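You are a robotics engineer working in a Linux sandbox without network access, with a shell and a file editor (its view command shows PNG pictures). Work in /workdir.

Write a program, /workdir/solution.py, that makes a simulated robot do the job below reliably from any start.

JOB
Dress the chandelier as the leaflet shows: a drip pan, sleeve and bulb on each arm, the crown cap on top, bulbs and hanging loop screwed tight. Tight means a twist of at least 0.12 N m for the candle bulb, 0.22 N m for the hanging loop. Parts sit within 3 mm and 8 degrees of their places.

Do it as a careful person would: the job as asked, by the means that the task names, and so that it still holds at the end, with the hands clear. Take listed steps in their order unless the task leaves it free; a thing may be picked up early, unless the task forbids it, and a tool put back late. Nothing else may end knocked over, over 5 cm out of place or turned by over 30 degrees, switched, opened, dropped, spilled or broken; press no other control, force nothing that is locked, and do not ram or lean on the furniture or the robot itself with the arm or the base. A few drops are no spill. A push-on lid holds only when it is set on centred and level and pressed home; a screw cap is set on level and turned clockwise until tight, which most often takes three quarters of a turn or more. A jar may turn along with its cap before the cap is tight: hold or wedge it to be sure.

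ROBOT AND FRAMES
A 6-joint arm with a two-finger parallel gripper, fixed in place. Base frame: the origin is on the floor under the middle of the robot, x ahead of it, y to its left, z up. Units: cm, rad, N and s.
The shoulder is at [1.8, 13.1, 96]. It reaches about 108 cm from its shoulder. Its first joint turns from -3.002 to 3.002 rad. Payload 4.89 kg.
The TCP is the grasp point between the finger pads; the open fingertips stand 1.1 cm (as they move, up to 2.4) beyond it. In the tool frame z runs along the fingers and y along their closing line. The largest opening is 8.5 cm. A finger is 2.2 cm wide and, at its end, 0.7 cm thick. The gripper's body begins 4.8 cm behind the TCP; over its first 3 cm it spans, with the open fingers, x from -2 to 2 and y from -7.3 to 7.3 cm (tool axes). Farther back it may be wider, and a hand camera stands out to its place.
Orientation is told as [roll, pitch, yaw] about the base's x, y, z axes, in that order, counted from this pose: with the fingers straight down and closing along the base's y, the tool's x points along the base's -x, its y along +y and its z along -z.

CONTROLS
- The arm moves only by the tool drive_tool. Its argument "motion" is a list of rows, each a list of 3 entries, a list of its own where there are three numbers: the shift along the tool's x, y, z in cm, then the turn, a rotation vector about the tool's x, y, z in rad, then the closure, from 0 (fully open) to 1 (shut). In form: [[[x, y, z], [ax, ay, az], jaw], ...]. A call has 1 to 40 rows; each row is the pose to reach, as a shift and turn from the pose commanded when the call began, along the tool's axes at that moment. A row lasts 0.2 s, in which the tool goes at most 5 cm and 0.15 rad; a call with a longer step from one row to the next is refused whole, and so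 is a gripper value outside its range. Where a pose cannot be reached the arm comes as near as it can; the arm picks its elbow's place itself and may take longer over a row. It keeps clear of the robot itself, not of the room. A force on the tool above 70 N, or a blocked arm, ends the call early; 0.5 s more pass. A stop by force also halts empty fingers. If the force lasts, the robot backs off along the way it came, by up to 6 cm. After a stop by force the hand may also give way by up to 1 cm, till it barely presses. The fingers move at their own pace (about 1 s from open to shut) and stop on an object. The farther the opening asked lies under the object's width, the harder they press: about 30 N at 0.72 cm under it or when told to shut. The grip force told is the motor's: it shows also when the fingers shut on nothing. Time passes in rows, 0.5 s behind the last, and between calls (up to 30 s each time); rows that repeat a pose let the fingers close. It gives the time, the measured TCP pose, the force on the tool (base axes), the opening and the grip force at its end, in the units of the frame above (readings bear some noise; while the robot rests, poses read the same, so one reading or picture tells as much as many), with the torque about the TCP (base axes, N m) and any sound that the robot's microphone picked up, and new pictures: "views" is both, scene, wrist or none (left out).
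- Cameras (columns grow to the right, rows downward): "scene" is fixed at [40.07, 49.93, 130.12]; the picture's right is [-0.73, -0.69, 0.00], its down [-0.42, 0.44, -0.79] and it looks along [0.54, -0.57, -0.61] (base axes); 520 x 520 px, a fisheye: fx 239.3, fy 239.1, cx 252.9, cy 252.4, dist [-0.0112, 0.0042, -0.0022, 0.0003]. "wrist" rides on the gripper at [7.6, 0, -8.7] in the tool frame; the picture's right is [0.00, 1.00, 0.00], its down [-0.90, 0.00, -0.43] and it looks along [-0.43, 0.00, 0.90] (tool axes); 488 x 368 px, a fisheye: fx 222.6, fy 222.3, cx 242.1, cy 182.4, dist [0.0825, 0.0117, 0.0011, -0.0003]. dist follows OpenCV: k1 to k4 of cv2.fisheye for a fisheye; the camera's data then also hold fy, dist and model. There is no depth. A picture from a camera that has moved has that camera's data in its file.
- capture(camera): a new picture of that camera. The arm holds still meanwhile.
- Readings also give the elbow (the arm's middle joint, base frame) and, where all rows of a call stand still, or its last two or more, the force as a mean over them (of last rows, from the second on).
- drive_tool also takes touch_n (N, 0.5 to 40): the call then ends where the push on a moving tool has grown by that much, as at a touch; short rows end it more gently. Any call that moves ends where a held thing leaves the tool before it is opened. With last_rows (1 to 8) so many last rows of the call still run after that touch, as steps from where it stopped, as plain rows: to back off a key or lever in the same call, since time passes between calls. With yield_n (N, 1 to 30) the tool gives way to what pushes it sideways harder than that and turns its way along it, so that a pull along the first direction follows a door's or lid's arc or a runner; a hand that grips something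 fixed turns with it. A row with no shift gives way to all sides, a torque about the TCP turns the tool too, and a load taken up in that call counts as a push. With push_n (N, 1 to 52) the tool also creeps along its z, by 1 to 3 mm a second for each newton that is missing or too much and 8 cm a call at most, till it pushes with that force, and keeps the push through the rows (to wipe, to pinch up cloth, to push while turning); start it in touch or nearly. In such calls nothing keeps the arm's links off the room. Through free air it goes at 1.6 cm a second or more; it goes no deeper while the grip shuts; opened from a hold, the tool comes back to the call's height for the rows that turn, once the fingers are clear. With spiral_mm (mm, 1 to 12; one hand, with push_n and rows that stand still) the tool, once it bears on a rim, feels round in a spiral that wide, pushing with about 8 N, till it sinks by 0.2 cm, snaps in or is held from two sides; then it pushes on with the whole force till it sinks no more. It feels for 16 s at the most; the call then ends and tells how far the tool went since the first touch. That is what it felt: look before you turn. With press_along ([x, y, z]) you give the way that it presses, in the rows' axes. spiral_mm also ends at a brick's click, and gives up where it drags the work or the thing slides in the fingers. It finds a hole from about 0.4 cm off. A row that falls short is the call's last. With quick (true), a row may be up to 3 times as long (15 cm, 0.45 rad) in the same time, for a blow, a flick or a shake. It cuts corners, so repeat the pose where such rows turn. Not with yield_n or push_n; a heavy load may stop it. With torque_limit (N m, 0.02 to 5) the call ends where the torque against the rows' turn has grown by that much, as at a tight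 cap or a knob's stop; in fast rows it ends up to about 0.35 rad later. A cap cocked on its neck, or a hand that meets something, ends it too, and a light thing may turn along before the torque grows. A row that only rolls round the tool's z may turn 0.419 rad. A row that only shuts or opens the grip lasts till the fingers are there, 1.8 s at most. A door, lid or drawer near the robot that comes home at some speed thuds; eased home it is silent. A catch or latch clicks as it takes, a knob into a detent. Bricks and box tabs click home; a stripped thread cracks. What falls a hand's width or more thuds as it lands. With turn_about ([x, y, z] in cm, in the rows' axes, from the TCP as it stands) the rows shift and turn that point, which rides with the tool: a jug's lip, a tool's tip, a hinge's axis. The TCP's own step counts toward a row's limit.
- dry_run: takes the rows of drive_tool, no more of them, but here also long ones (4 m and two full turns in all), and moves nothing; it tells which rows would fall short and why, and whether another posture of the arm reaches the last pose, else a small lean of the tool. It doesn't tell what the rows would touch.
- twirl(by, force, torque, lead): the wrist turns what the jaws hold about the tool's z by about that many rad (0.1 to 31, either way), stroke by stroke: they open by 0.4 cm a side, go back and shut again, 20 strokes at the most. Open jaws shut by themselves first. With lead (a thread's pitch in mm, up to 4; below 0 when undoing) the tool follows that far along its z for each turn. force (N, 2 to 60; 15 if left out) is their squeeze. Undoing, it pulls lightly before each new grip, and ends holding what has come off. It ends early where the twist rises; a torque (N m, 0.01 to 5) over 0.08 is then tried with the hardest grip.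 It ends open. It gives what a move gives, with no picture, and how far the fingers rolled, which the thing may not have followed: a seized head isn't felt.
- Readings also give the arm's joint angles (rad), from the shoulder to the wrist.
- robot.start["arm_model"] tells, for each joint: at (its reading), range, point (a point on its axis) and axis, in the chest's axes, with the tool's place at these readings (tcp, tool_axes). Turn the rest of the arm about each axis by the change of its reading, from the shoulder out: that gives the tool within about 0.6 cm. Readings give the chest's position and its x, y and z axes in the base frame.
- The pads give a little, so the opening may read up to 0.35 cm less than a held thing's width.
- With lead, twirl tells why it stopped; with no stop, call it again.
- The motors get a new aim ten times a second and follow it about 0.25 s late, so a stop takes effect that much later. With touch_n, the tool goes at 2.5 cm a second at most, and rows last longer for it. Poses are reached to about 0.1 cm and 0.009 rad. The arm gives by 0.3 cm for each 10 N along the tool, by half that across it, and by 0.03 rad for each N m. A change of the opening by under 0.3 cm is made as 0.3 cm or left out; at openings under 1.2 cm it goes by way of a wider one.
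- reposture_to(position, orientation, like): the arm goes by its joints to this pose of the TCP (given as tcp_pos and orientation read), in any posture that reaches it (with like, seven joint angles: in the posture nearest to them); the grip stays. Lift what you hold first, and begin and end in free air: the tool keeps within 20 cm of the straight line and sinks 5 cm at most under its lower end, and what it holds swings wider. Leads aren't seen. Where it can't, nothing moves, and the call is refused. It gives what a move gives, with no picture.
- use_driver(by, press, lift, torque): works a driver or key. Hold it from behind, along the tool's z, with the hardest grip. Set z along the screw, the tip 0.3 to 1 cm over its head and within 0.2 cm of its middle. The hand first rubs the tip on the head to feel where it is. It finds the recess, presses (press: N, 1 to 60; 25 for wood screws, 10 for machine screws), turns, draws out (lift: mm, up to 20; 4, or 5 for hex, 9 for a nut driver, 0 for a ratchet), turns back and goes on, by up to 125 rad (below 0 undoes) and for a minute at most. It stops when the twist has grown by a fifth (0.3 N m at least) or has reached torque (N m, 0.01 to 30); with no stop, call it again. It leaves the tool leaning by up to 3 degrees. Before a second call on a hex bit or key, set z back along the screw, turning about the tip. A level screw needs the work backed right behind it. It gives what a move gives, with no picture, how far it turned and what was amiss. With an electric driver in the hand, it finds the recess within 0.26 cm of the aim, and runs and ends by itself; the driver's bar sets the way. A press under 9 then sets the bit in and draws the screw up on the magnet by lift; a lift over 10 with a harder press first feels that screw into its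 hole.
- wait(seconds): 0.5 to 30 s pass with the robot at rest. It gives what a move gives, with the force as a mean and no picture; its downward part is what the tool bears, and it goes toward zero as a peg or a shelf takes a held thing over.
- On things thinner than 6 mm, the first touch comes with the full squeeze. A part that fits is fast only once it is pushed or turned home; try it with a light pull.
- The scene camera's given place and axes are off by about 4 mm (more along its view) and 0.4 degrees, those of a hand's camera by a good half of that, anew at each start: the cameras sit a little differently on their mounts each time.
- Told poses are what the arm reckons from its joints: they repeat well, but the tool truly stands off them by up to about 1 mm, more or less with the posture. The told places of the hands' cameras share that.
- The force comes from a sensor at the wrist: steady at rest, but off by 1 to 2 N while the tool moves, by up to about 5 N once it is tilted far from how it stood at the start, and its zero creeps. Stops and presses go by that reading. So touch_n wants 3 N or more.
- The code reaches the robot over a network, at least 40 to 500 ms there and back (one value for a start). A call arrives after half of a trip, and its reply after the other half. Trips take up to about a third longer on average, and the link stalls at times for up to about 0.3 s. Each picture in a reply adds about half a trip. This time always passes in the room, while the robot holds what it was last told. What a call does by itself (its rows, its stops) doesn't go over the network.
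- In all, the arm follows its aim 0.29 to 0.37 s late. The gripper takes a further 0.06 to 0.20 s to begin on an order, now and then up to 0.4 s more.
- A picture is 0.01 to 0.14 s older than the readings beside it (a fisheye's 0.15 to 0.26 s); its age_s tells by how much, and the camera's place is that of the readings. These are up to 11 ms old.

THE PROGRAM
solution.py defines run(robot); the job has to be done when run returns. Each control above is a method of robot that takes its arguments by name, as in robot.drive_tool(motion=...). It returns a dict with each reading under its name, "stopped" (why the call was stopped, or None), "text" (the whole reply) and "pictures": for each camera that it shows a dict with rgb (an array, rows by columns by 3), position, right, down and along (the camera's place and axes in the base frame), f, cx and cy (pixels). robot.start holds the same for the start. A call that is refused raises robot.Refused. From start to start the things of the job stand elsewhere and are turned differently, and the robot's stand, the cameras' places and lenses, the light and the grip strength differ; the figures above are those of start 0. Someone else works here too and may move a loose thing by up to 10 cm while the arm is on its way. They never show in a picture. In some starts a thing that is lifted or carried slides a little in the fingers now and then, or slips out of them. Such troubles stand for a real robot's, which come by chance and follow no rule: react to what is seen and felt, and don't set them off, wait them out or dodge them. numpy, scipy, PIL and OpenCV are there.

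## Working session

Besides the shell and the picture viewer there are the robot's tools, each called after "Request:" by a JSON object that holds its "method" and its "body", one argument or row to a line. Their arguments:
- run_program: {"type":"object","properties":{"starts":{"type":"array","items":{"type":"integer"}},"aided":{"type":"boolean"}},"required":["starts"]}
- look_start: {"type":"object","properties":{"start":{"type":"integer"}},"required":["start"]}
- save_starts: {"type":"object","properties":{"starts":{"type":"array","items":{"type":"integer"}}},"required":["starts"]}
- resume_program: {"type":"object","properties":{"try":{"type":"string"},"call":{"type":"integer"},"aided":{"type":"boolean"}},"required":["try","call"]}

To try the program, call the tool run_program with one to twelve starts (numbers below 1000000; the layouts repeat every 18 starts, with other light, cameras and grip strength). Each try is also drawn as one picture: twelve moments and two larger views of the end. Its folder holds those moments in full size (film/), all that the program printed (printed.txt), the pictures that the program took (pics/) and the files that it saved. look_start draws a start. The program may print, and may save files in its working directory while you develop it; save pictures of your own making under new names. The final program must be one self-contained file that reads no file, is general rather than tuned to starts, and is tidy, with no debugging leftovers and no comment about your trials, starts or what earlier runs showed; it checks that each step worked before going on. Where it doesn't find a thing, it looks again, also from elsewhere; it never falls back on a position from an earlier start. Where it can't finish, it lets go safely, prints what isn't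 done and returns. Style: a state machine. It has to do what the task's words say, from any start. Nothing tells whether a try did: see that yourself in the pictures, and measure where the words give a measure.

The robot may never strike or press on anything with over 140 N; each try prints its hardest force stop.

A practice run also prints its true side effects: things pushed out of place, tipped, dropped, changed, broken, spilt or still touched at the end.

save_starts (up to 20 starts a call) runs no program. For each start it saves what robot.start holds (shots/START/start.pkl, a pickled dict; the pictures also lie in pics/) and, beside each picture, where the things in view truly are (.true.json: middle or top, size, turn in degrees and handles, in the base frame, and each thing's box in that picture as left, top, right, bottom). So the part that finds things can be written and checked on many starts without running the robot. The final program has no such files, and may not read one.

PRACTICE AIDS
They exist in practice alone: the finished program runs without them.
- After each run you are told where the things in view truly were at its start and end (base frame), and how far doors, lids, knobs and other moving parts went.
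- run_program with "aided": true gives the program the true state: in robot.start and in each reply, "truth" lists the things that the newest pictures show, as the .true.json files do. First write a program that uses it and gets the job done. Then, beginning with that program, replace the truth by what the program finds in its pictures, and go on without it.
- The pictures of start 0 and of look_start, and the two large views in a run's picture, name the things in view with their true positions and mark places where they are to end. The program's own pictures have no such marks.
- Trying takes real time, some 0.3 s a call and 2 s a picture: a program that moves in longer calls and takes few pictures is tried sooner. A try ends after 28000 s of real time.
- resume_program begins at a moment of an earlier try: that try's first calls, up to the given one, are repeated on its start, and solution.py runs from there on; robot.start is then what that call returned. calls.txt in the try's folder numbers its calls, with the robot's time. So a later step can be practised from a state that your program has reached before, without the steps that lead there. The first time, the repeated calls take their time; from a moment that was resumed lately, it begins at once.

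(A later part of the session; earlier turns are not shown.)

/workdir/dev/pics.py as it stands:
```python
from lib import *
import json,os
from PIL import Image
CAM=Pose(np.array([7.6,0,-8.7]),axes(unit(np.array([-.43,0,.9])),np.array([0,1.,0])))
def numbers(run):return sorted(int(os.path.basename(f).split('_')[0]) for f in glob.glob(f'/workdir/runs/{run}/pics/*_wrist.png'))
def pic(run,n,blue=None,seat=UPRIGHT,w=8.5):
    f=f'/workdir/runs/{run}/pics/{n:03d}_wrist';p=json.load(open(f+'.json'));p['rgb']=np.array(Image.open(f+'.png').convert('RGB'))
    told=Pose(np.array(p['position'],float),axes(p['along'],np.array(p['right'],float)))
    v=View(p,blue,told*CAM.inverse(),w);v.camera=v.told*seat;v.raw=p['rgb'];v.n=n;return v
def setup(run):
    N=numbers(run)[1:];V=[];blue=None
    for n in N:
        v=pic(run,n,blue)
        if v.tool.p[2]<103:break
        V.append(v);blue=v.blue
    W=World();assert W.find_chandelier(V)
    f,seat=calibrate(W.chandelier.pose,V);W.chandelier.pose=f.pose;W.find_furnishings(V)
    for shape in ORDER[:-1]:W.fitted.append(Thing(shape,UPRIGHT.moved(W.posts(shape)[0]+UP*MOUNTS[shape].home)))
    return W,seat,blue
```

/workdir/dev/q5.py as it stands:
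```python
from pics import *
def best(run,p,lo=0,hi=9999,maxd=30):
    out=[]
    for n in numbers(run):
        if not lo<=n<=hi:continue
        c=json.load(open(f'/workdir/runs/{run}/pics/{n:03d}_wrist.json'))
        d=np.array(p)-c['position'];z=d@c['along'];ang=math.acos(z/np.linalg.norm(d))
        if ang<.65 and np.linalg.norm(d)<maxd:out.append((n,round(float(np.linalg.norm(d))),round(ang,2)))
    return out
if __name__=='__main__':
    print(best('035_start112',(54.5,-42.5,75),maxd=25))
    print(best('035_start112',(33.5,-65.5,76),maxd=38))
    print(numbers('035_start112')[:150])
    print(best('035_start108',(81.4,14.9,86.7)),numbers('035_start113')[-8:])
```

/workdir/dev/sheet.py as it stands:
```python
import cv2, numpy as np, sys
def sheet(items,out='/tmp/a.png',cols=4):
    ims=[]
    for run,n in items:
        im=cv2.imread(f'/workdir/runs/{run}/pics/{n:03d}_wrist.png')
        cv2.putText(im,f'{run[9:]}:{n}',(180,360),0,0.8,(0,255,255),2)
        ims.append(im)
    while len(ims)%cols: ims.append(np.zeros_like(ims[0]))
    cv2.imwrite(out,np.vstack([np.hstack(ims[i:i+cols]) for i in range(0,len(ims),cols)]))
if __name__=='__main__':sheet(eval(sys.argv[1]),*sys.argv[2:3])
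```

Request:
{"method": "run_program", "body": {
  "starts": [116,117,118,119,120,122,123,124,125,130],
  "aided": false
}}

```text
start 116: the program ran to its end; ended at 2989 s after 868 calls; force stops 0; side effects: none; picture: runs/037_start116/film.png
truly, at the start (base frame, cm): drip pan middle [90.7, 4.6, 74.8], turned -19.0 degrees; candle sleeve middle [84.9, -26.0, 77.5], turned -151.0 degrees; drip pan middle [72.5, -23.8, 74.8], turned -31.0 degrees; candle sleeve middle [55.9, -16.3, 77.5], turned 157.0 degrees; drip pan middle [77.0, -0.4, 74.8], turned 59.0 degrees; candle sleeve middle [56.1, -32.5, 77.5], turned 87.0 degrees; drip pan middle [41.5, -22.9, 74.8], turned 5.0 degrees; candle sleeve middle [62.7, 3.2, 77.5], turned -72.0 degrees; crown cap middle [28.9, -56.1, 74.7], turned 117.0 degrees; candle bulb middle [57.9, -38.0, 75.7], turned -18.0 degrees; candle bulb middle [47.8, -31.9, 75.7], turned 53.0 degrees; candle bulb middle [42.4, -54.2, 75.7], turned -113.0 degrees; candle bulb middle [21.6, -46.5, 75.7], turned -168.0 degrees; hanging loop middle [67.5, -31.9, 75.0], turned 153.0 degrees
truly, at the end (base frame, cm): drip pan middle [61.2, -39.8, 83.6], turned -24.0 degrees; candle sleeve middle [75.2, -25.9, 86.7], turned 52.0 degrees; drip pan middle [75.2, -25.9, 83.6], turned 180.0 degrees; candle sleeve middle [47.2, -25.8, 86.7], turned -2.0 degrees; drip pan middle [47.1, -25.8, 83.6], turned 60.0 degrees; candle sleeve middle [61.2, -11.8, 86.7], turned -102.0 degrees; drip pan middle [61.2, -11.8, 83.6], turned 5.0 degrees; candle sleeve middle [61.2, -39.8, 86.7], turned 98.0 degrees; crown cap middle [61.1, -25.8, 98.0], turned -76.0 degrees; candle bulb middle [61.2, -11.8, 93.7], turned 158.0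 degrees; candle bulb middle [75.2, -25.8, 93.7], turned 98.0 degrees; candle bulb middle [47.2, -25.8, 93.7], turned -98.0 degrees; candle bulb middle [61.2, -39.8, 93.7], turned -175.0 degrees; hanging loop middle [61.2, -25.8, 101.7], turned 52.0 degrees
grip: the fingers missed the hanging loop
grip: stopped in row 10: the held thing left the tool; the commanded pose is now the measured one
approach: the candle bulb is no longer where it was

start 117: the program ran to its end; ended at 2515 s after 757 calls; force stops 0; side effects: none; picture: runs/037_start117/film.png
truly, at the start (base frame, cm): drip pan middle [22.6, 61.4, 74.8], turned 40.0 degrees; candle sleeve middle [21.3, 48.3, 77.5], turned 66.0 degrees; drip pan middle [10.9, 70.1, 74.8], turned 176.0 degrees; candle sleeve middle [15.1, 75.6, 77.5], turned -38.0 degrees; drip pan middle [33.5, 73.0, 74.8], turned -145.0 degrees; candle sleeve middle [42.4, 55.2, 77.5], turned -9.0 degrees; drip pan middle [71.3, 15.5, 74.8], turned 0.0 degrees; candle sleeve middle [36.7, 53.4, 77.5], turned -26.0 degrees; crown cap middle [45.0, 38.0, 74.7], turned -50.0 degrees; candle bulb middle [86.5, 34.7, 75.7], turned 98.0 degrees; candle bulb middle [65.6, 6.9, 75.7], turned -109.0 degrees; candle bulb middle [50.5, 27.2, 75.7], turned 54.0 degrees; candle bulb middle [62.9, 58.0, 75.7], turned -171.0 degrees; hanging loop middle [75.4, 54.1, 75.0], turned 25.0 degrees
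truly, at the end (base frame, cm): drip pan middle [40.2, 47.0, 83.6], turned 48.0 degrees; candle sleeve middle [54.1, 33.1, 86.7], turned -123.0 degrees; drip pan middle [54.2, 33.0, 83.6], turned 172.0 degrees; candle sleeve middle [68.1, 47.1, 86.7], turned 121.0 degrees; drip pan middle [54.1, 61.0, 83.6], turned -113.0 degrees; candle sleeve middle [54.1, 61.0, 86.7], turned 160.0 degrees; drip pan middle [68.0, 47.1, 83.6], turned 1.0 degrees; candle sleeve middle [40.1, 47.0, 86.7], turned 143.0 degrees; crown cap middle [54.2, 47.0, 98.0], turned 125.0 degrees; candle bulb middle [54.1, 33.0, 93.7], turned -51.0 degrees; candle bulb middle [54.1, 61.0, 93.7], turned 131.0 degrees; candle bulb middle [40.1, 47.0, 93.7], turned -137.0 degrees; candle bulb middle [68.1, 47.0, 93.7], turned -129.0 degrees; hanging loop middle [54.1, 47.0, 101.7], turned 127.0 degrees
grip: stopped in row 14: the held thing left the tool; the commanded pose is now the measured one

start 118: the program ran to its end; ended at 2474 s after 755 calls; force stops 0; side effects: none; picture: runs/037_start118/film.png
truly, at the start (base frame, cm): drip pan middle [49.1, -9.9, 74.8], turned 44.0 degrees; candle sleeve middle [71.1, -8.4, 77.5], turned 159.0 degrees; drip pan middle [69.5, 1.0, 74.8], turned 41.0 degrees; candle sleeve middle [52.2, -17.0, 75.1], turned -84.0 degrees; drip pan middle [74.4, -15.7, 74.8], turned -92.0 degrees; candle sleeve middle [63.4, -6.6, 75.1], turned -44.0 degrees; drip pan middle [12.2, -50.6, 74.8], turned -149.0 degrees; candle sleeve middle [59.8, -1.1, 77.5], turned -158.0 degrees; crown cap middle [51.2, -69.0, 74.7], turned -55.0 degrees; candle bulb middle [30.8, -27.0, 75.7], turned -167.0 degrees; candle bulb middle [38.3,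 -22.0, 75.7], turned -122.0 degrees; candle bulb middle [27.7, -72.0, 75.7], turned 138.0 degrees; candle bulb middle [22.7, -67.3, 75.7], turned -140.0 degrees; hanging loop middle [44.1, -48.9, 75.0], turned -82.0 degrees
truly, at the end (base frame, cm): 
grip: stopped in row 9: the held thing left the tool; the commanded pose is now the measured one

start 119: the program ran to its end; ended at 2453 s after 736 calls; force stops 0; side effects: none; picture: runs/037_start119/film.png
truly, at the start (base frame, cm): drip pan middle [45.4, -2.1, 74.8], turned 32.0 degrees; candle sleeve middle [43.1, 17.0, 77.5], turned -74.0 degrees; drip pan middle [49.3, 31.5, 74.8], turned 3.0 degrees; candle sleeve middle [60.1, -2.2, 77.5], turned 21.0 degrees; drip pan middle [50.1, 20.9, 74.8], turned 80.0 degrees; candle sleeve middle [52.9, -17.6, 77.5], turned 10.0 degrees; drip pan middle [80.4, -22.0, 74.8], turned 155.0 degrees; candle sleeve middle [66.5, 29.0, 77.5], turned 140.0 degrees; crown cap middle [64.2, -54.7, 74.7], turned 27.0 degrees; candle bulb middle [52.1, -56.7, 75.7], turned -126.0 degrees; candle bulb middle [77.6, -50.2, 75.7], turned 101.0 degrees; candle bulb middle [64.2, -6.0, 75.7], turned 60.0 degrees; candle bulb middle [52.2, -48.9, 75.7], turned -146.0 degrees; hanging loop middle [80.9, -39.0, 75.0], turned 45.0 degrees
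truly, at the end (base frame, cm): drip pan middle [51.6, -5.0, 83.6], turned 35.0 degrees; candle sleeve middle [51.6, -5.2, 86.7], turned 94.0 degrees; drip pan middle [71.5, -24.9, 83.6], turned 87.0 degrees; candle sleeve middle [71.5, -24.8, 86.7], turned -163.0 degrees; drip pan middle [51.7, -24.9, 83.6], turned 77.0 degrees; candle sleeve middle [51.6, -24.9, 86.7], turned 60.0 degrees; drip pan middle [71.4, -5.1, 83.6], turned 158.0 degrees; candle sleeve middle [71.3, -5.1, 86.7], turned -21.0 degrees; crown cap middle [61.5, -15.1, 98.0], turned -175.0 degrees; candle bulb middle [51.6, -5.1, 93.7], turned -105.0 degrees; candle bulb middle [51.6, -24.9, 93.7], turned 48.0 degrees; candle bulb middle [71.4, -24.9, 93.7], turned -10.0 degrees; candle bulb middle [71.4, -5.1, 93.7], turned -95.0 degrees; hanging loop middle [61.5, -15.0, 101.7], turned 159.0 degrees
grip: stopped in row 14: the held thing left the tool; the commanded pose is now the measured one
carry: there is no way with the hanging loop

start 120: the program ran to its end; ended at 2775 s after 810 calls; force stops 0; side effects: none; picture: runs/037_start120/film.png
truly, at the start (base frame, cm): drip pan middle [65.7, -57.1, 74.8], turned -95.0 degrees; candle sleeve middle [81.8, -54.6, 78.7], turned -72.0 degrees; drip pan middle [92.8, -35.7, 74.8], turned 94.0 degrees; candle sleeve middle [81.3, -26.0, 77.5], turned 166.0 degrees; drip pan middle [92.7, -58.1, 74.8], turned 125.0 degrees; candle sleeve middle [96.6, -27.8, 77.5], turned -137.0 degrees; drip pan middle [47.2, -44.1, 74.8], turned 8.0 degrees; candle sleeve middle [74.4, -31.5, 77.5], turned -169.0 degrees; crown cap middle [56.5, -35.8, 74.7], turned -68.0 degrees; candle bulb middle [23.5, -50.4, 75.7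], turned -88.0 degrees; candle bulb middle [70.3, -43.5, 75.7], turned 76.0 degrees; candle bulb middle [39.5, -33.6, 75.7], turned -7.0 degrees; candle bulb middle [49.5, -63.3, 75.7], turned 153.0 degrees; hanging loop middle [25.0, -40.5, 75.0], turned 20.0 degrees; bulb block middle [36.4, -50.1, 75.3], turned -175.0 degrees
truly, at the end (base frame, cm): drip pan middle [50.1, -36.6, 83.6], turned -145.0 degrees; candle sleeve middle [69.9, -56.4, 86.7], turned -76.0 degrees; drip pan middle [69.9, -56.4, 83.6], turned 95.0 degrees; candle sleeve middle [50.1, -56.4, 86.7], turned 1.0 degrees; drip pan middle [50.2, -56.4, 83.6], turned -144.0 degrees; candle sleeve middle [70.0, -36.6, 86.7], turned 58.0 degrees; drip pan middle [69.9, -36.6, 83.6], turned 8.0 degrees; candle sleeve middle [50.1, -36.6, 86.7], turned 0.0 degrees; crown cap middle [60.0, -46.5, 98.0], turned 103.0 degrees; candle bulb middle [50.1, -56.4, 93.7], turned 98.0 degrees; candle bulb middle [50.1, -36.6, 93.7], turned -104.0 degrees; candle bulb middle [69.9, -36.6, 93.7], turned -137.0 degrees; candle bulb middle [69.9, -56.4, 93.7], turned 62.0 degrees; hanging loop middle [60.0, -46.5, 101.7], turned 63.0 degrees; bulb block middle [36.4, -50.1, 75.3], turned -175.0 degrees
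approach: the drip pan is no longer where it was

start 122: the program ran to its end; ended at 1748 s after 445 calls; force stops 0; side effects: none; picture: runs/037_start122/film.png
truly, at the start (base frame, cm): drip pan middle [76.5, 14.6, 74.8], turned -111.0 degrees; candle sleeve middle [78.1, 3.0, 78.7], turned -136.0 degrees; drip pan middle [90.6, 20.7, 74.8], turned 123.0 degrees; candle sleeve middle [96.0, -6.0, 77.5], turned -53.0 degrees; drip pan middle [85.0, -5.9, 74.8], turned 176.0 degrees; candle sleeve middle [92.4, -19.0, 78.3], turned -27.0 degrees; drip pan middle [68.4, -57.4, 74.8], turned -167.0 degrees; candle sleeve middle [83.0, -12.1, 77.5], turned 7.0 degrees; crown cap middle [70.0, -31.1, 74.7], turned -44.0 degrees; candle bulb middle [84.2, -36.1, 75.7], turned 79.0 degrees; candle bulb middle [94.2, -34.5, 75.7], turned -43.0 degrees; candle bulb middle [76.5, -26.1, 75.7], turned 138.0 degrees; candle bulb middle [77.7, -15.6, 75.7], turned 130.0 degrees; hanging loop middle [85.9, -54.8, 75.0], turned 78.0 degrees
truly, at the end (base frame, cm): drip pan middle [76.6, -29.9, 83.6], turned -110.0 degrees; candle sleeve middle [96.4, -10.0, 86.7], turned 91.0 degrees; drip pan middle [96.4, -10.1, 83.6], turned 132.0 degrees; candle sleeve middle [76.6, -29.9, 86.7], turned 115.0 degrees; drip pan middle [96.4, -29.9, 83.6], turned -121.0 degrees; candle sleeve middle [97.9, -16.8, 75.1], turned -92.0 degrees; drip pan middle [76.6, -10.0, 83.6], turned -159.0 degrees; candle sleeve middle [76.6, -10.0, 86.7], turned 177.0 degrees; crown cap middle [70.0, -31.1, 74.7], turned -44.0 degrees; candle bulb middle [73.8, 15.6, 75.7], turned 100.0 degrees; candle bulb middle [94.2, -34.5, 75.7], turned -43.0 degrees; candle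 bulb middle [73.8, 27.6, 75.7], turned 78.0 degrees; candle bulb middle [73.9, -20.1, 75.7], turned 36.0 degrees; hanging loop middle [73.9, -59.4, 75.0], turned 136.0 degrees
approach: the fingers touched something on the way to the candle sleeve
choose: no candle sleeve is within reach
choose: no candle sleeve is within reach
choose: no candle sleeve is within reach
choose: no candle sleeve is within reach
choose: no candle sleeve is within reach
choose: no candle sleeve is within reach
choose: no candle sleeve is within reach
choose: no candle sleeve is within reach
choose: no candle sleeve is within reach
choose: no candle sleeve is within reach
choose: no candle sleeve is within reach
Not done: a candle sleeve is not on.
Not done: a candle bulb is not on.
Not done: a candle bulb is not on.
Not done: a candle bulb is not on.
Not done: a candle bulb is not on.
Not done: a crown cap is not on.
Not done: a hanging loop is not on.

start 123: the program ran to its end; ended at 5903 s after 1809 calls; force stops 0; side effects: none; picture: runs/037_start123/film.png
truly, at the start (base frame, cm): drip pan middle [39.2, 2.3, 74.8], turned -153.0 degrees; candle sleeve middle [42.1, -21.7, 77.5], turned -25.0 degrees; drip pan middle [52.1, -5.0, 74.8], turned -134.0 degrees; candle sleeve middle [60.6, -9.1, 77.5], turned 151.0 degrees; drip pan middle [40.3, -9.3, 74.8], turned 155.0 degrees; candle sleeve middle [49.9, -32.5, 77.5], turned -26.0 degrees; drip pan middle [59.6, -63.5, 74.8], turned 67.0 degrees; candle sleeve middle [61.0, -30.1, 78.7], turned 163.0 degrees; crown cap middle [50.4, -64.8, 74.7], turned 150.0 degrees; candle bulb middle [67.3, -50.4, 75.7], turned -132.0 degrees; candle bulb middle [73.9, -50.3, 75.7], turned 148.0 degrees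; candle bulb middle [43.7, -78.0, 75.7], turned -29.0 degrees; candle bulb middle [41.0, -57.7, 75.7], turned -87.0 degrees; hanging loop middle [48.1, -56.4, 75.0], turned -111.0 degrees
truly, at the end (base frame, cm): drip pan middle [46.5, -59.9, 83.6], turned -125.0 degrees; candle sleeve middle [46.5, -40.1, 86.7], turned 144.0 degrees; drip pan middle [46.6, -40.1, 83.6], turned -137.0 degrees; candle sleeve middle [66.4, -40.1, 86.7], turned -39.0 degrees; drip pan middle [66.4, -59.9, 83.6], turned 147.0 degrees; candle sleeve middle [46.7, -59.9, 86.7], turned 172.0 degrees; drip pan middle [66.5, -40.1, 83.6], turned 95.0 degrees; candle sleeve middle [66.4, -59.9, 86.7], turned 14.0 degrees; crown cap middle [56.5, -49.9, 98.0], turned -35.0 degrees; candle bulb middle [66.4, -40.1, 93.7], turned 99.0 degrees; candle bulb middle [46.6, -59.9, 93.7], turned 134.0 degrees; candle bulb middle [66.4, -59.9, 93.7], turned 137.0 degrees; candle bulb middle [46.6, -40.1, 93.7], turned -100.0 degrees; hanging loop middle [57.7, -50.3, 102.5], turned 54.0 degrees
carry: stopped in row 32: the held thing left the tool; the commanded pose is now the measured one
approach: the fingers touched something on the way to the hanging loop
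check: the hanging loop does not sit on its post
study: the hanging loop cannot be made out
choose: no hanging loop is within reach
choose: no hanging loop is within reach
choose: no hanging loop is within reach
choose: no hanging loop is within reach
choose: no hanging loop is within reach
choose: no hanging loop is within reach
choose: no hanging loop is within reach
choose: no hanging loop is within reach
choose: no hanging loop is within reach
choose: no hanging loop is within reach
Not done: a hanging loop is not on.

start 124: the program ran to its end; ended at 2606 s after 764 calls; force stops 0; side effects: none; picture: runs/037_start124/film.png
truly, at the start (base frame, cm): drip pan middle [80.9, -5.5, 74.8], turned 150.0 degrees; candle sleeve middle [75.8, -26.3, 77.5], turned 107.0 degrees; drip pan middle [93.1, -1.9, 74.8], turned 19.0 degrees; candle sleeve middle [49.8, -30.1, 77.5], turned 59.0 degrees; drip pan middle [64.2, -24.3, 74.8], turned 128.0 degrees; candle sleeve middle [51.2, -22.6, 77.5], turned 104.0 degrees; drip pan middle [52.8, -50.7, 74.8], turned 116.0 degrees; candle sleeve middle [68.4, -29.6, 77.5], turned 77.0 degrees; crown cap middle [41.5, -67.3, 74.7], turned 166.0 degrees; candle bulb middle [29.9, -62.3, 75.7], turned 152.0 degrees; candle bulb middle [65.2, -47.0, 75.7], turned -74.0 degrees; candle bulb middle [42.4, -38.8, 75.7], turned -75.0 degrees; candle bulb middle [68.5, -58.4, 75.7], turned 39.0 degrees; hanging loop middle [63.9, -66.2, 75.0], turned 95.0 degrees
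truly, at the end (base frame, cm): drip pan middle [43.6, -36.4, 83.6], turned 156.0 degrees; candle sleeve middle [57.5, -50.4, 86.7], turned -83.0 degrees; drip pan middle [57.6, -50.4, 83.6], turned 25.0 degrees; candle sleeve middle [43.7, -36.4, 86.7], turned -130.0 degrees; drip pan middle [57.6, -22.4, 83.6], turned 130.0 degrees; candle sleeve middle [57.7, -22.4, 86.7], turned -58.0 degrees; drip pan middle [71.7, -36.5, 83.6], turned -70.0 degrees; candle sleeve middle [71.6, -36.4, 86.7], turned -111.0 degrees; crown cap middle [57.6, -36.4, 98.0], turned -24.0 degrees; candle bulb middle [71.6, -36.4, 93.7], turned -106.0 degrees; candle bulb middle [43.6, -36.4, 93.7], turned -103.0 degrees; candle bulb middle [57.6, -50.4, 93.7], turned -94.0 degrees; candle bulb middle [57.6, -22.4, 93.7], turned 102.0 degrees; hanging loop middle [57.6, -36.4, 101.7], turned 40.0 degrees
approach: the drip pan is no longer where it was

start 125: the program ran to its end; ended at 2901 s after 877 calls; force stops 0; side effects: none; picture: runs/037_start125/film.png
truly, at the start (base frame, cm): drip pan middle [70.2, -19.3, 74.8], turned 149.0 degrees; candle sleeve middle [48.8, -16.5, 77.5], turned -32.0 degrees; drip pan middle [80.7, -25.9, 74.8], turned -13.0 degrees; candle sleeve middle [36.1, -29.7, 77.5], turned 79.0 degrees; drip pan middle [58.7, -35.4, 74.8], turned -109.0 degrees; candle sleeve middle [48.6, -55.1, 77.5], turned -94.0 degrees; drip pan middle [13.9, -52.3, 74.8], turned 142.0 degrees; candle sleeve middle [65.2, -5.1, 77.5], turned 154.0 degrees; crown cap middle [31.7, -66.5, 74.7], turned -9.0 degrees; candle bulb middle [23.0, -76.7, 75.7], turned -61.0 degrees; candle bulb middle [39.5, -30.8, 75.7], turned -62.0 degrees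; candle bulb middle [28.1, -37.7, 75.7], turned -118.0 degrees; candle bulb middle [47.2, -61.7, 75.7], turned 143.0 degrees; hanging loop middle [10.6, -60.3, 75.0], turned 105.0 degrees
truly, at the end (base frame, cm): drip pan middle [50.5, -29.5, 83.6], turned 151.0 degrees; candle sleeve middle [36.5, -43.5, 86.7], turned 144.0 degrees; drip pan middle [50.6, -57.5, 83.6], turned -12.0 degrees; candle sleeve middle [50.5, -57.4, 86.7], turned -108.0 degrees; drip pan middle [36.5, -43.4, 83.6], turned -93.0 degrees; candle sleeve middle [50.6, -29.6, 86.7], turned 109.0 degrees; drip pan middle [64.5, -43.5, 83.6], turned 140.0 degrees; candle sleeve middle [64.6, -43.5, 86.7], turned -32.0 degrees; crown cap middle [50.6, -43.6, 98.0], turned 160.0 degrees; candle bulb middle [64.6, -43.5, 93.7], turned -82.0 degrees; candle bulb middle [50.6, -57.5, 93.7], turned 101.0 degrees; candle bulb middle [50.6, -29.5, 93.7], turned 97.0 degrees; candle bulb middle [36.6, -43.5, 93.7], turned -159.0 degrees; hanging loop middle [50.6, -43.5, 101.7], turned 68.0 degrees
approach: the fingers touched something on the way to the candle bulb
approach: the fingers touched something on the way to the candle bulb
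approach: the drip pan is no longer where it was
carry: stopped in row 7: the held thing left the tool; the commanded pose is now the measured one

start 130: the program ran to its end; ended at 2674 s after 794 calls; force stops 0; side effects: none; picture: runs/037_start130/film.png
truly, at the start (base frame, cm): drip pan middle [90.7, -14.5, 74.8], turned -131.0 degrees; candle sleeve middle [69.9, -37.8, 77.5], turned -82.0 degrees; drip pan middle [87.0, 5.7, 74.8], turned 175.0 degrees; candle sleeve middle [78.2, -6.1, 77.5], turned 166.0 degrees; drip pan middle [50.5, -25.5, 74.8], turned 61.0 degrees; candle sleeve middle [63.6, -1.9, 77.5], turned -62.0 degrees; drip pan middle [24.9, -60.5, 74.8], turned -14.0 degrees; candle sleeve middle [65.9, -21.1, 77.5], turned 122.0 degrees; crown cap middle [60.2, -61.6, 74.7], turned -130.0 degrees; candle bulb middle [36.5, -27.4, 75.7], turned 73.0 degrees; candle bulb middle [39.7, -58.6, 75.7], turned -112.0 degrees; candle bulb middle [45.5, -18.2, 75.7], turned -121.0 degrees; candle bulb middle [42.2, -36.7, 75.7], turned -13.0 degrees; hanging loop middle [54.5, -42.5, 75.0], turned -138.0 degrees
truly, at the end (base frame, cm): drip pan middle [61.2, -18.9, 83.6], turned -117.0 degrees; candle sleeve middle [61.2, -18.8, 86.7], turned 92.0 degrees; drip pan middle [47.1, -32.9, 83.6], turned 174.0 degrees; candle sleeve middle [75.2, -32.8, 86.7], turned 6.0 degrees; drip pan middle [61.1, -46.9, 83.6], turned 69.0 degrees; candle sleeve middle [61.1, -46.9, 86.7], turned 109.0 degrees; drip pan middle [75.2, -32.8, 83.6], turned -16.0 degrees; candle sleeve middle [47.1, -32.9, 86.7], turned -40.0 degrees; crown cap middle [61.1, -32.8, 98.0], turned 44.0 degrees; candle bulb middle [61.2, -18.9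, 93.7], turned -59.0 degrees; candle bulb middle [75.2, -32.9, 93.7], turned -102.0 degrees; candle bulb middle [61.2, -46.9, 93.7], turned -94.0 degrees; candle bulb middle [47.2, -32.9, 93.7], turned -83.0 degrees; hanging loop middle [61.2, -32.9, 101.7], turned 67.0 degrees
grip: the candle bulb is no longer where it was
approach: the fingers touched something on the way to the candle bulb
```

```bash
cd /workdir/dev; python3 - <<'E'
from q5 import *
print(best('037_start122',(92.4,-19,79),maxd=24))
print(numbers('037_start122'))
print([n for n in numbers('037_start123') if 600<n<950])
print(numbers('037_start118')[-6:])
E
grep -n "capture" ../runs/037_start123/calls.txt | awk '{print $1,$2}' | cut -d: -f2 | awk '$1>570 && $1<800' | tr '\n' ';'
```

```text
[(84, 19, 0.6), (105, 15, 0.37), (262, 21, 0.63)]
[0, 4, 7, 9, 12, 14, 17, 19, 23, 31, 34, 53, 62, 64, 75, 82, 84, 95, 105, 112, 114, 116, 120, 122, 124, 127, 133, 136, 145, 150, 152, 158, 165, 169, 171, 179, 186, 193, 195, 201, 208, 214, 216, 224, 231, 238, 240, 248, 255, 262, 264, 273, 280, 285, 287, 294, 302, 305, 307, 310, 312, 315, 318, 320, 326, 328, 336, 340, 342, 344, 346, 348, 350, 353, 357, 359, 361, 363, 365, 367, 369, 372, 374, 377, 379, 381, 383, 386, 389, 391, 393, 396, 398, 400, 402, 405, 407, 409, 411, 413, 415, 418, 422, 424, 426, 428, 430, 432, 434, 437, 439, 441, 443, 445, 447, 451, 454, 456, 458, 460, 462, 464, 466, 471, 473, 483, 486, 488, 491, 493, 495, 497, 500]
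[601, 603, 610, 616, 625, 627, 680, 684, 686, 698, 702, 704, 712, 718, 725, 727, 776, 781, 783, 789, 796, 802, 804, 812, 819, 825, 827, 829, 832, 835, 838, 840, 842, 844, 846, 848, 850, 852, 854, 856, 858, 860, 862, 866, 868, 870, 872, 874, 876, 878, 880, 882, 884, 886, 888, 890, 893, 896, 899, 901, 904, 908, 910, 913, 915, 917, 919, 921, 924, 926, 928, 930, 934, 935, 937, 939, 941, 943, 946, 948]
[698, 704, 711, 718, 720, 816]
621 2116.0;625 2129.7;627 2134.0;639 2181.7;643 2193.7;645 2198.4;652 2221.3;658 2233.4;665 2259.9;667 2264.9;715 2450.3;719 2460.0;721 2467.1;727 2490.8;734 2505.4;740 2524.2;742 2529.2;750 2564.1;757 2587.7;762 2609.8;764 2616.7;766 2622.4;769 2639.5;772 2650.3;775 2659.6;777 2662.2;779 2664.9;781 2667.6;783 2676.5;785 2680.0;787 2683.4;789 2686.9;791 2695.4;793 2698.1;795 2703.6;797 2712.1;799 2719.8;
```

View /workdir/runs/037_start123/film.png

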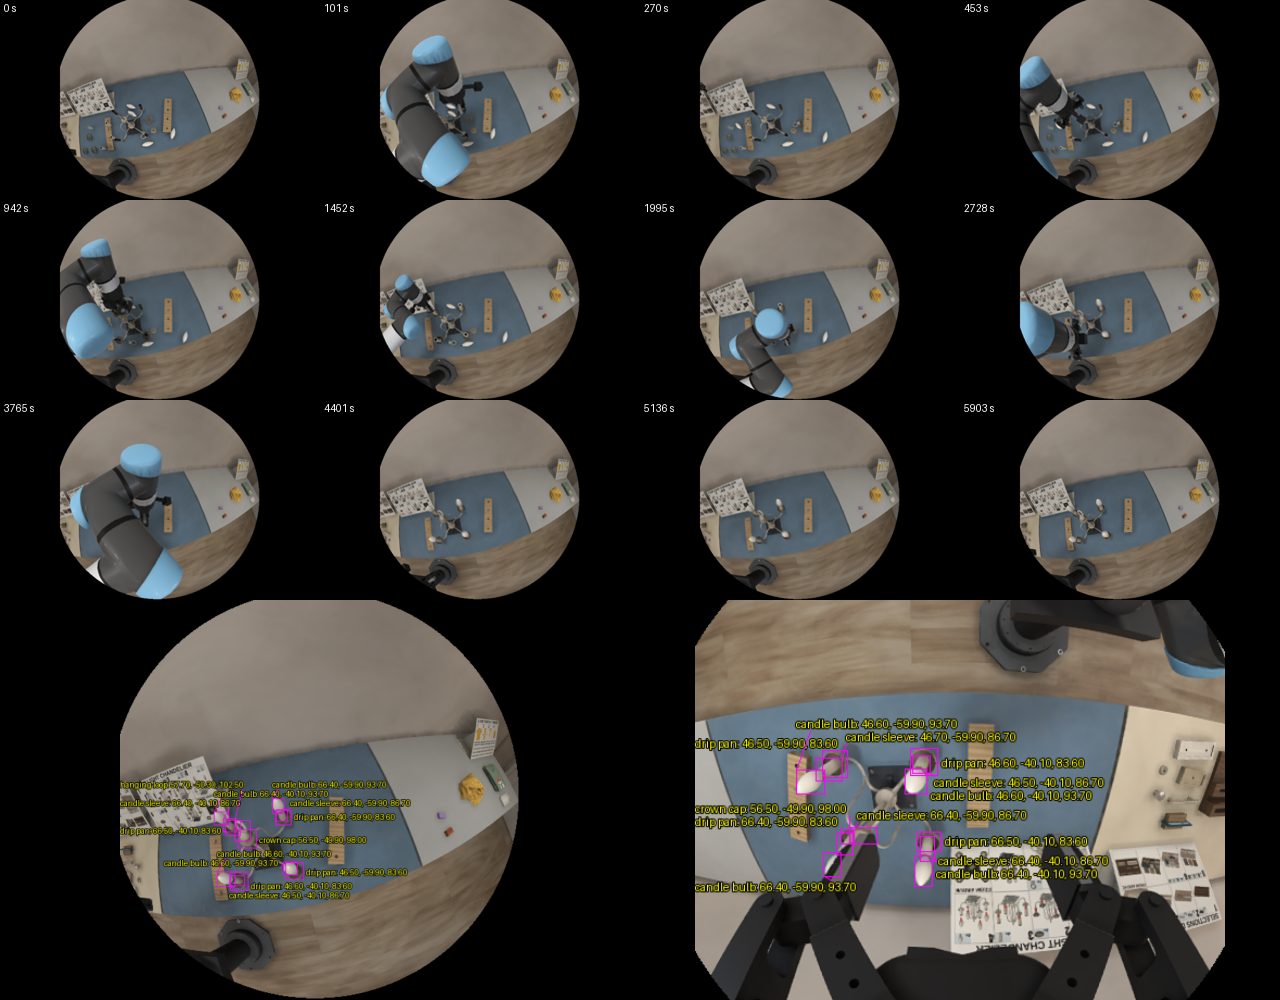

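```bash
cd /workdir/dev && python3 sheet.py "[('037_start123',n) for n in (781,783,789,796,802,804,812,819,825,827,829,832)]"; python3 sheet.py "[('037_start122',n) for n in (62,64,82,84,105,112,114,116,122,124,127)]+[('037_start118',816)]" /tmp/b.png; sed -n 716,768p ../runs/037_start123/calls.txt | awk '{printf "%s %s %s; ",$1,$2,substr($4,1,3)}'; echo; sed -n 50,110p ../runs/037_start122/calls.txt | awk '{printf "%s %s %s; ",$1,$2,substr($4,1,3)}'
```

```text
716 2452.8 dri; 717 2458.8 dri; 718 2459.9 dri; 719 2460.0 cap; 720 2467.0 dri; 721 2467.1 cap; 722 2469.0 dri; 723 2474.5 dri; 724 2483.2 dri; 725 2485.7 dri; 726 2490.8 dri; 727 2490.8 cap; 728 2492.8 dri; 729 2494.1 dri; 730 2498.4 dri; 731 2500.5 dri; 732 2502.2 dri; 733 2505.3 dri; 734 2505.4 cap; 735 2507.5 dri; 736 2510.9 dri; 737 2519.4 dri; 738 2522.0 dri; 739 2524.1 dri; 740 2524.2 cap; 741 2529.2 dri; 742 2529.2 cap; 743 2531.4 dri; 744 2533.7 dri; 745 2537.0 dri; 746 2545.7 dri; 747 2553.2 dri; 748 2561.7 dri; 749 2564.0 dri; 750 2564.1 cap; 751 2566.2 dri; 752 2567.7 dri; 753 2569.2 dri; 754 2582.7 dri; 755 2584.4 dri; 756 2587.5 dri; 757 2587.7 cap; 758 2591.8 dri; 759 2600.3 dri; 760 2606.8 dri; 761 2609.7 dri; 762 2609.8 cap; 763 2616.6 dri; 764 2616.7 cap; 765 2622.3 dri; 766 2622.4 cap; 767 2631.9 dri; 768 2639.4 dri; 
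50 180.4 dri; 51 182.4 dri; 52 186.0 dri; 53 189.4 dri; 54 191.2 dri; 55 194.7 dri; 56 194.8 cap; 57 203.8 dri; 58 212.5 dri; 59 220.4 dri; 60 224.0 dri; 61 224.0 cap; 62 229.6 dri; 63 229.7 cap; 64 233.1 dri; 65 235.0 dri; 66 240.2 dri; 67 242.6 dri; 68 246.2 dri; 69 249.7 dri; 70 251.4 dri; 71 255.8 dri; 72 255.8 cap; 73 264.6 dri; 74 270.0 dri; 75 278.6 dri; 76 287.1 dri; 77 293.4 dri; 78 295.8 dri; 79 295.8 cap; 80 300.5 dri; 81 306.4 dri; 82 308.6 dri; 83 312.1 dri; 84 319.6 dri; 85 319.7 cap; 86 322.3 dri; 87 322.4 cap; 88 324.9 dri; 89 325.0 cap; 90 333.6 dri; 91 337.9 dri; 92 338.0 cap; 93 346.8 dri; 94 346.9 cap; 95 349.4 dri; 96 349.5 cap; 97 352.1 dri; 98 352.2 cap; 99 376.5 dri; 100 385.1 dri; 101 387.8 dri; 102 392.4 dri; 103 392.4 cap; 104 396.8 dri; 105 396.9 cap; 106 398.5 dri; 107 400.2 dri; 108 403.8 dri; 109 405.0 dri; 110 408.5 dri; 
```

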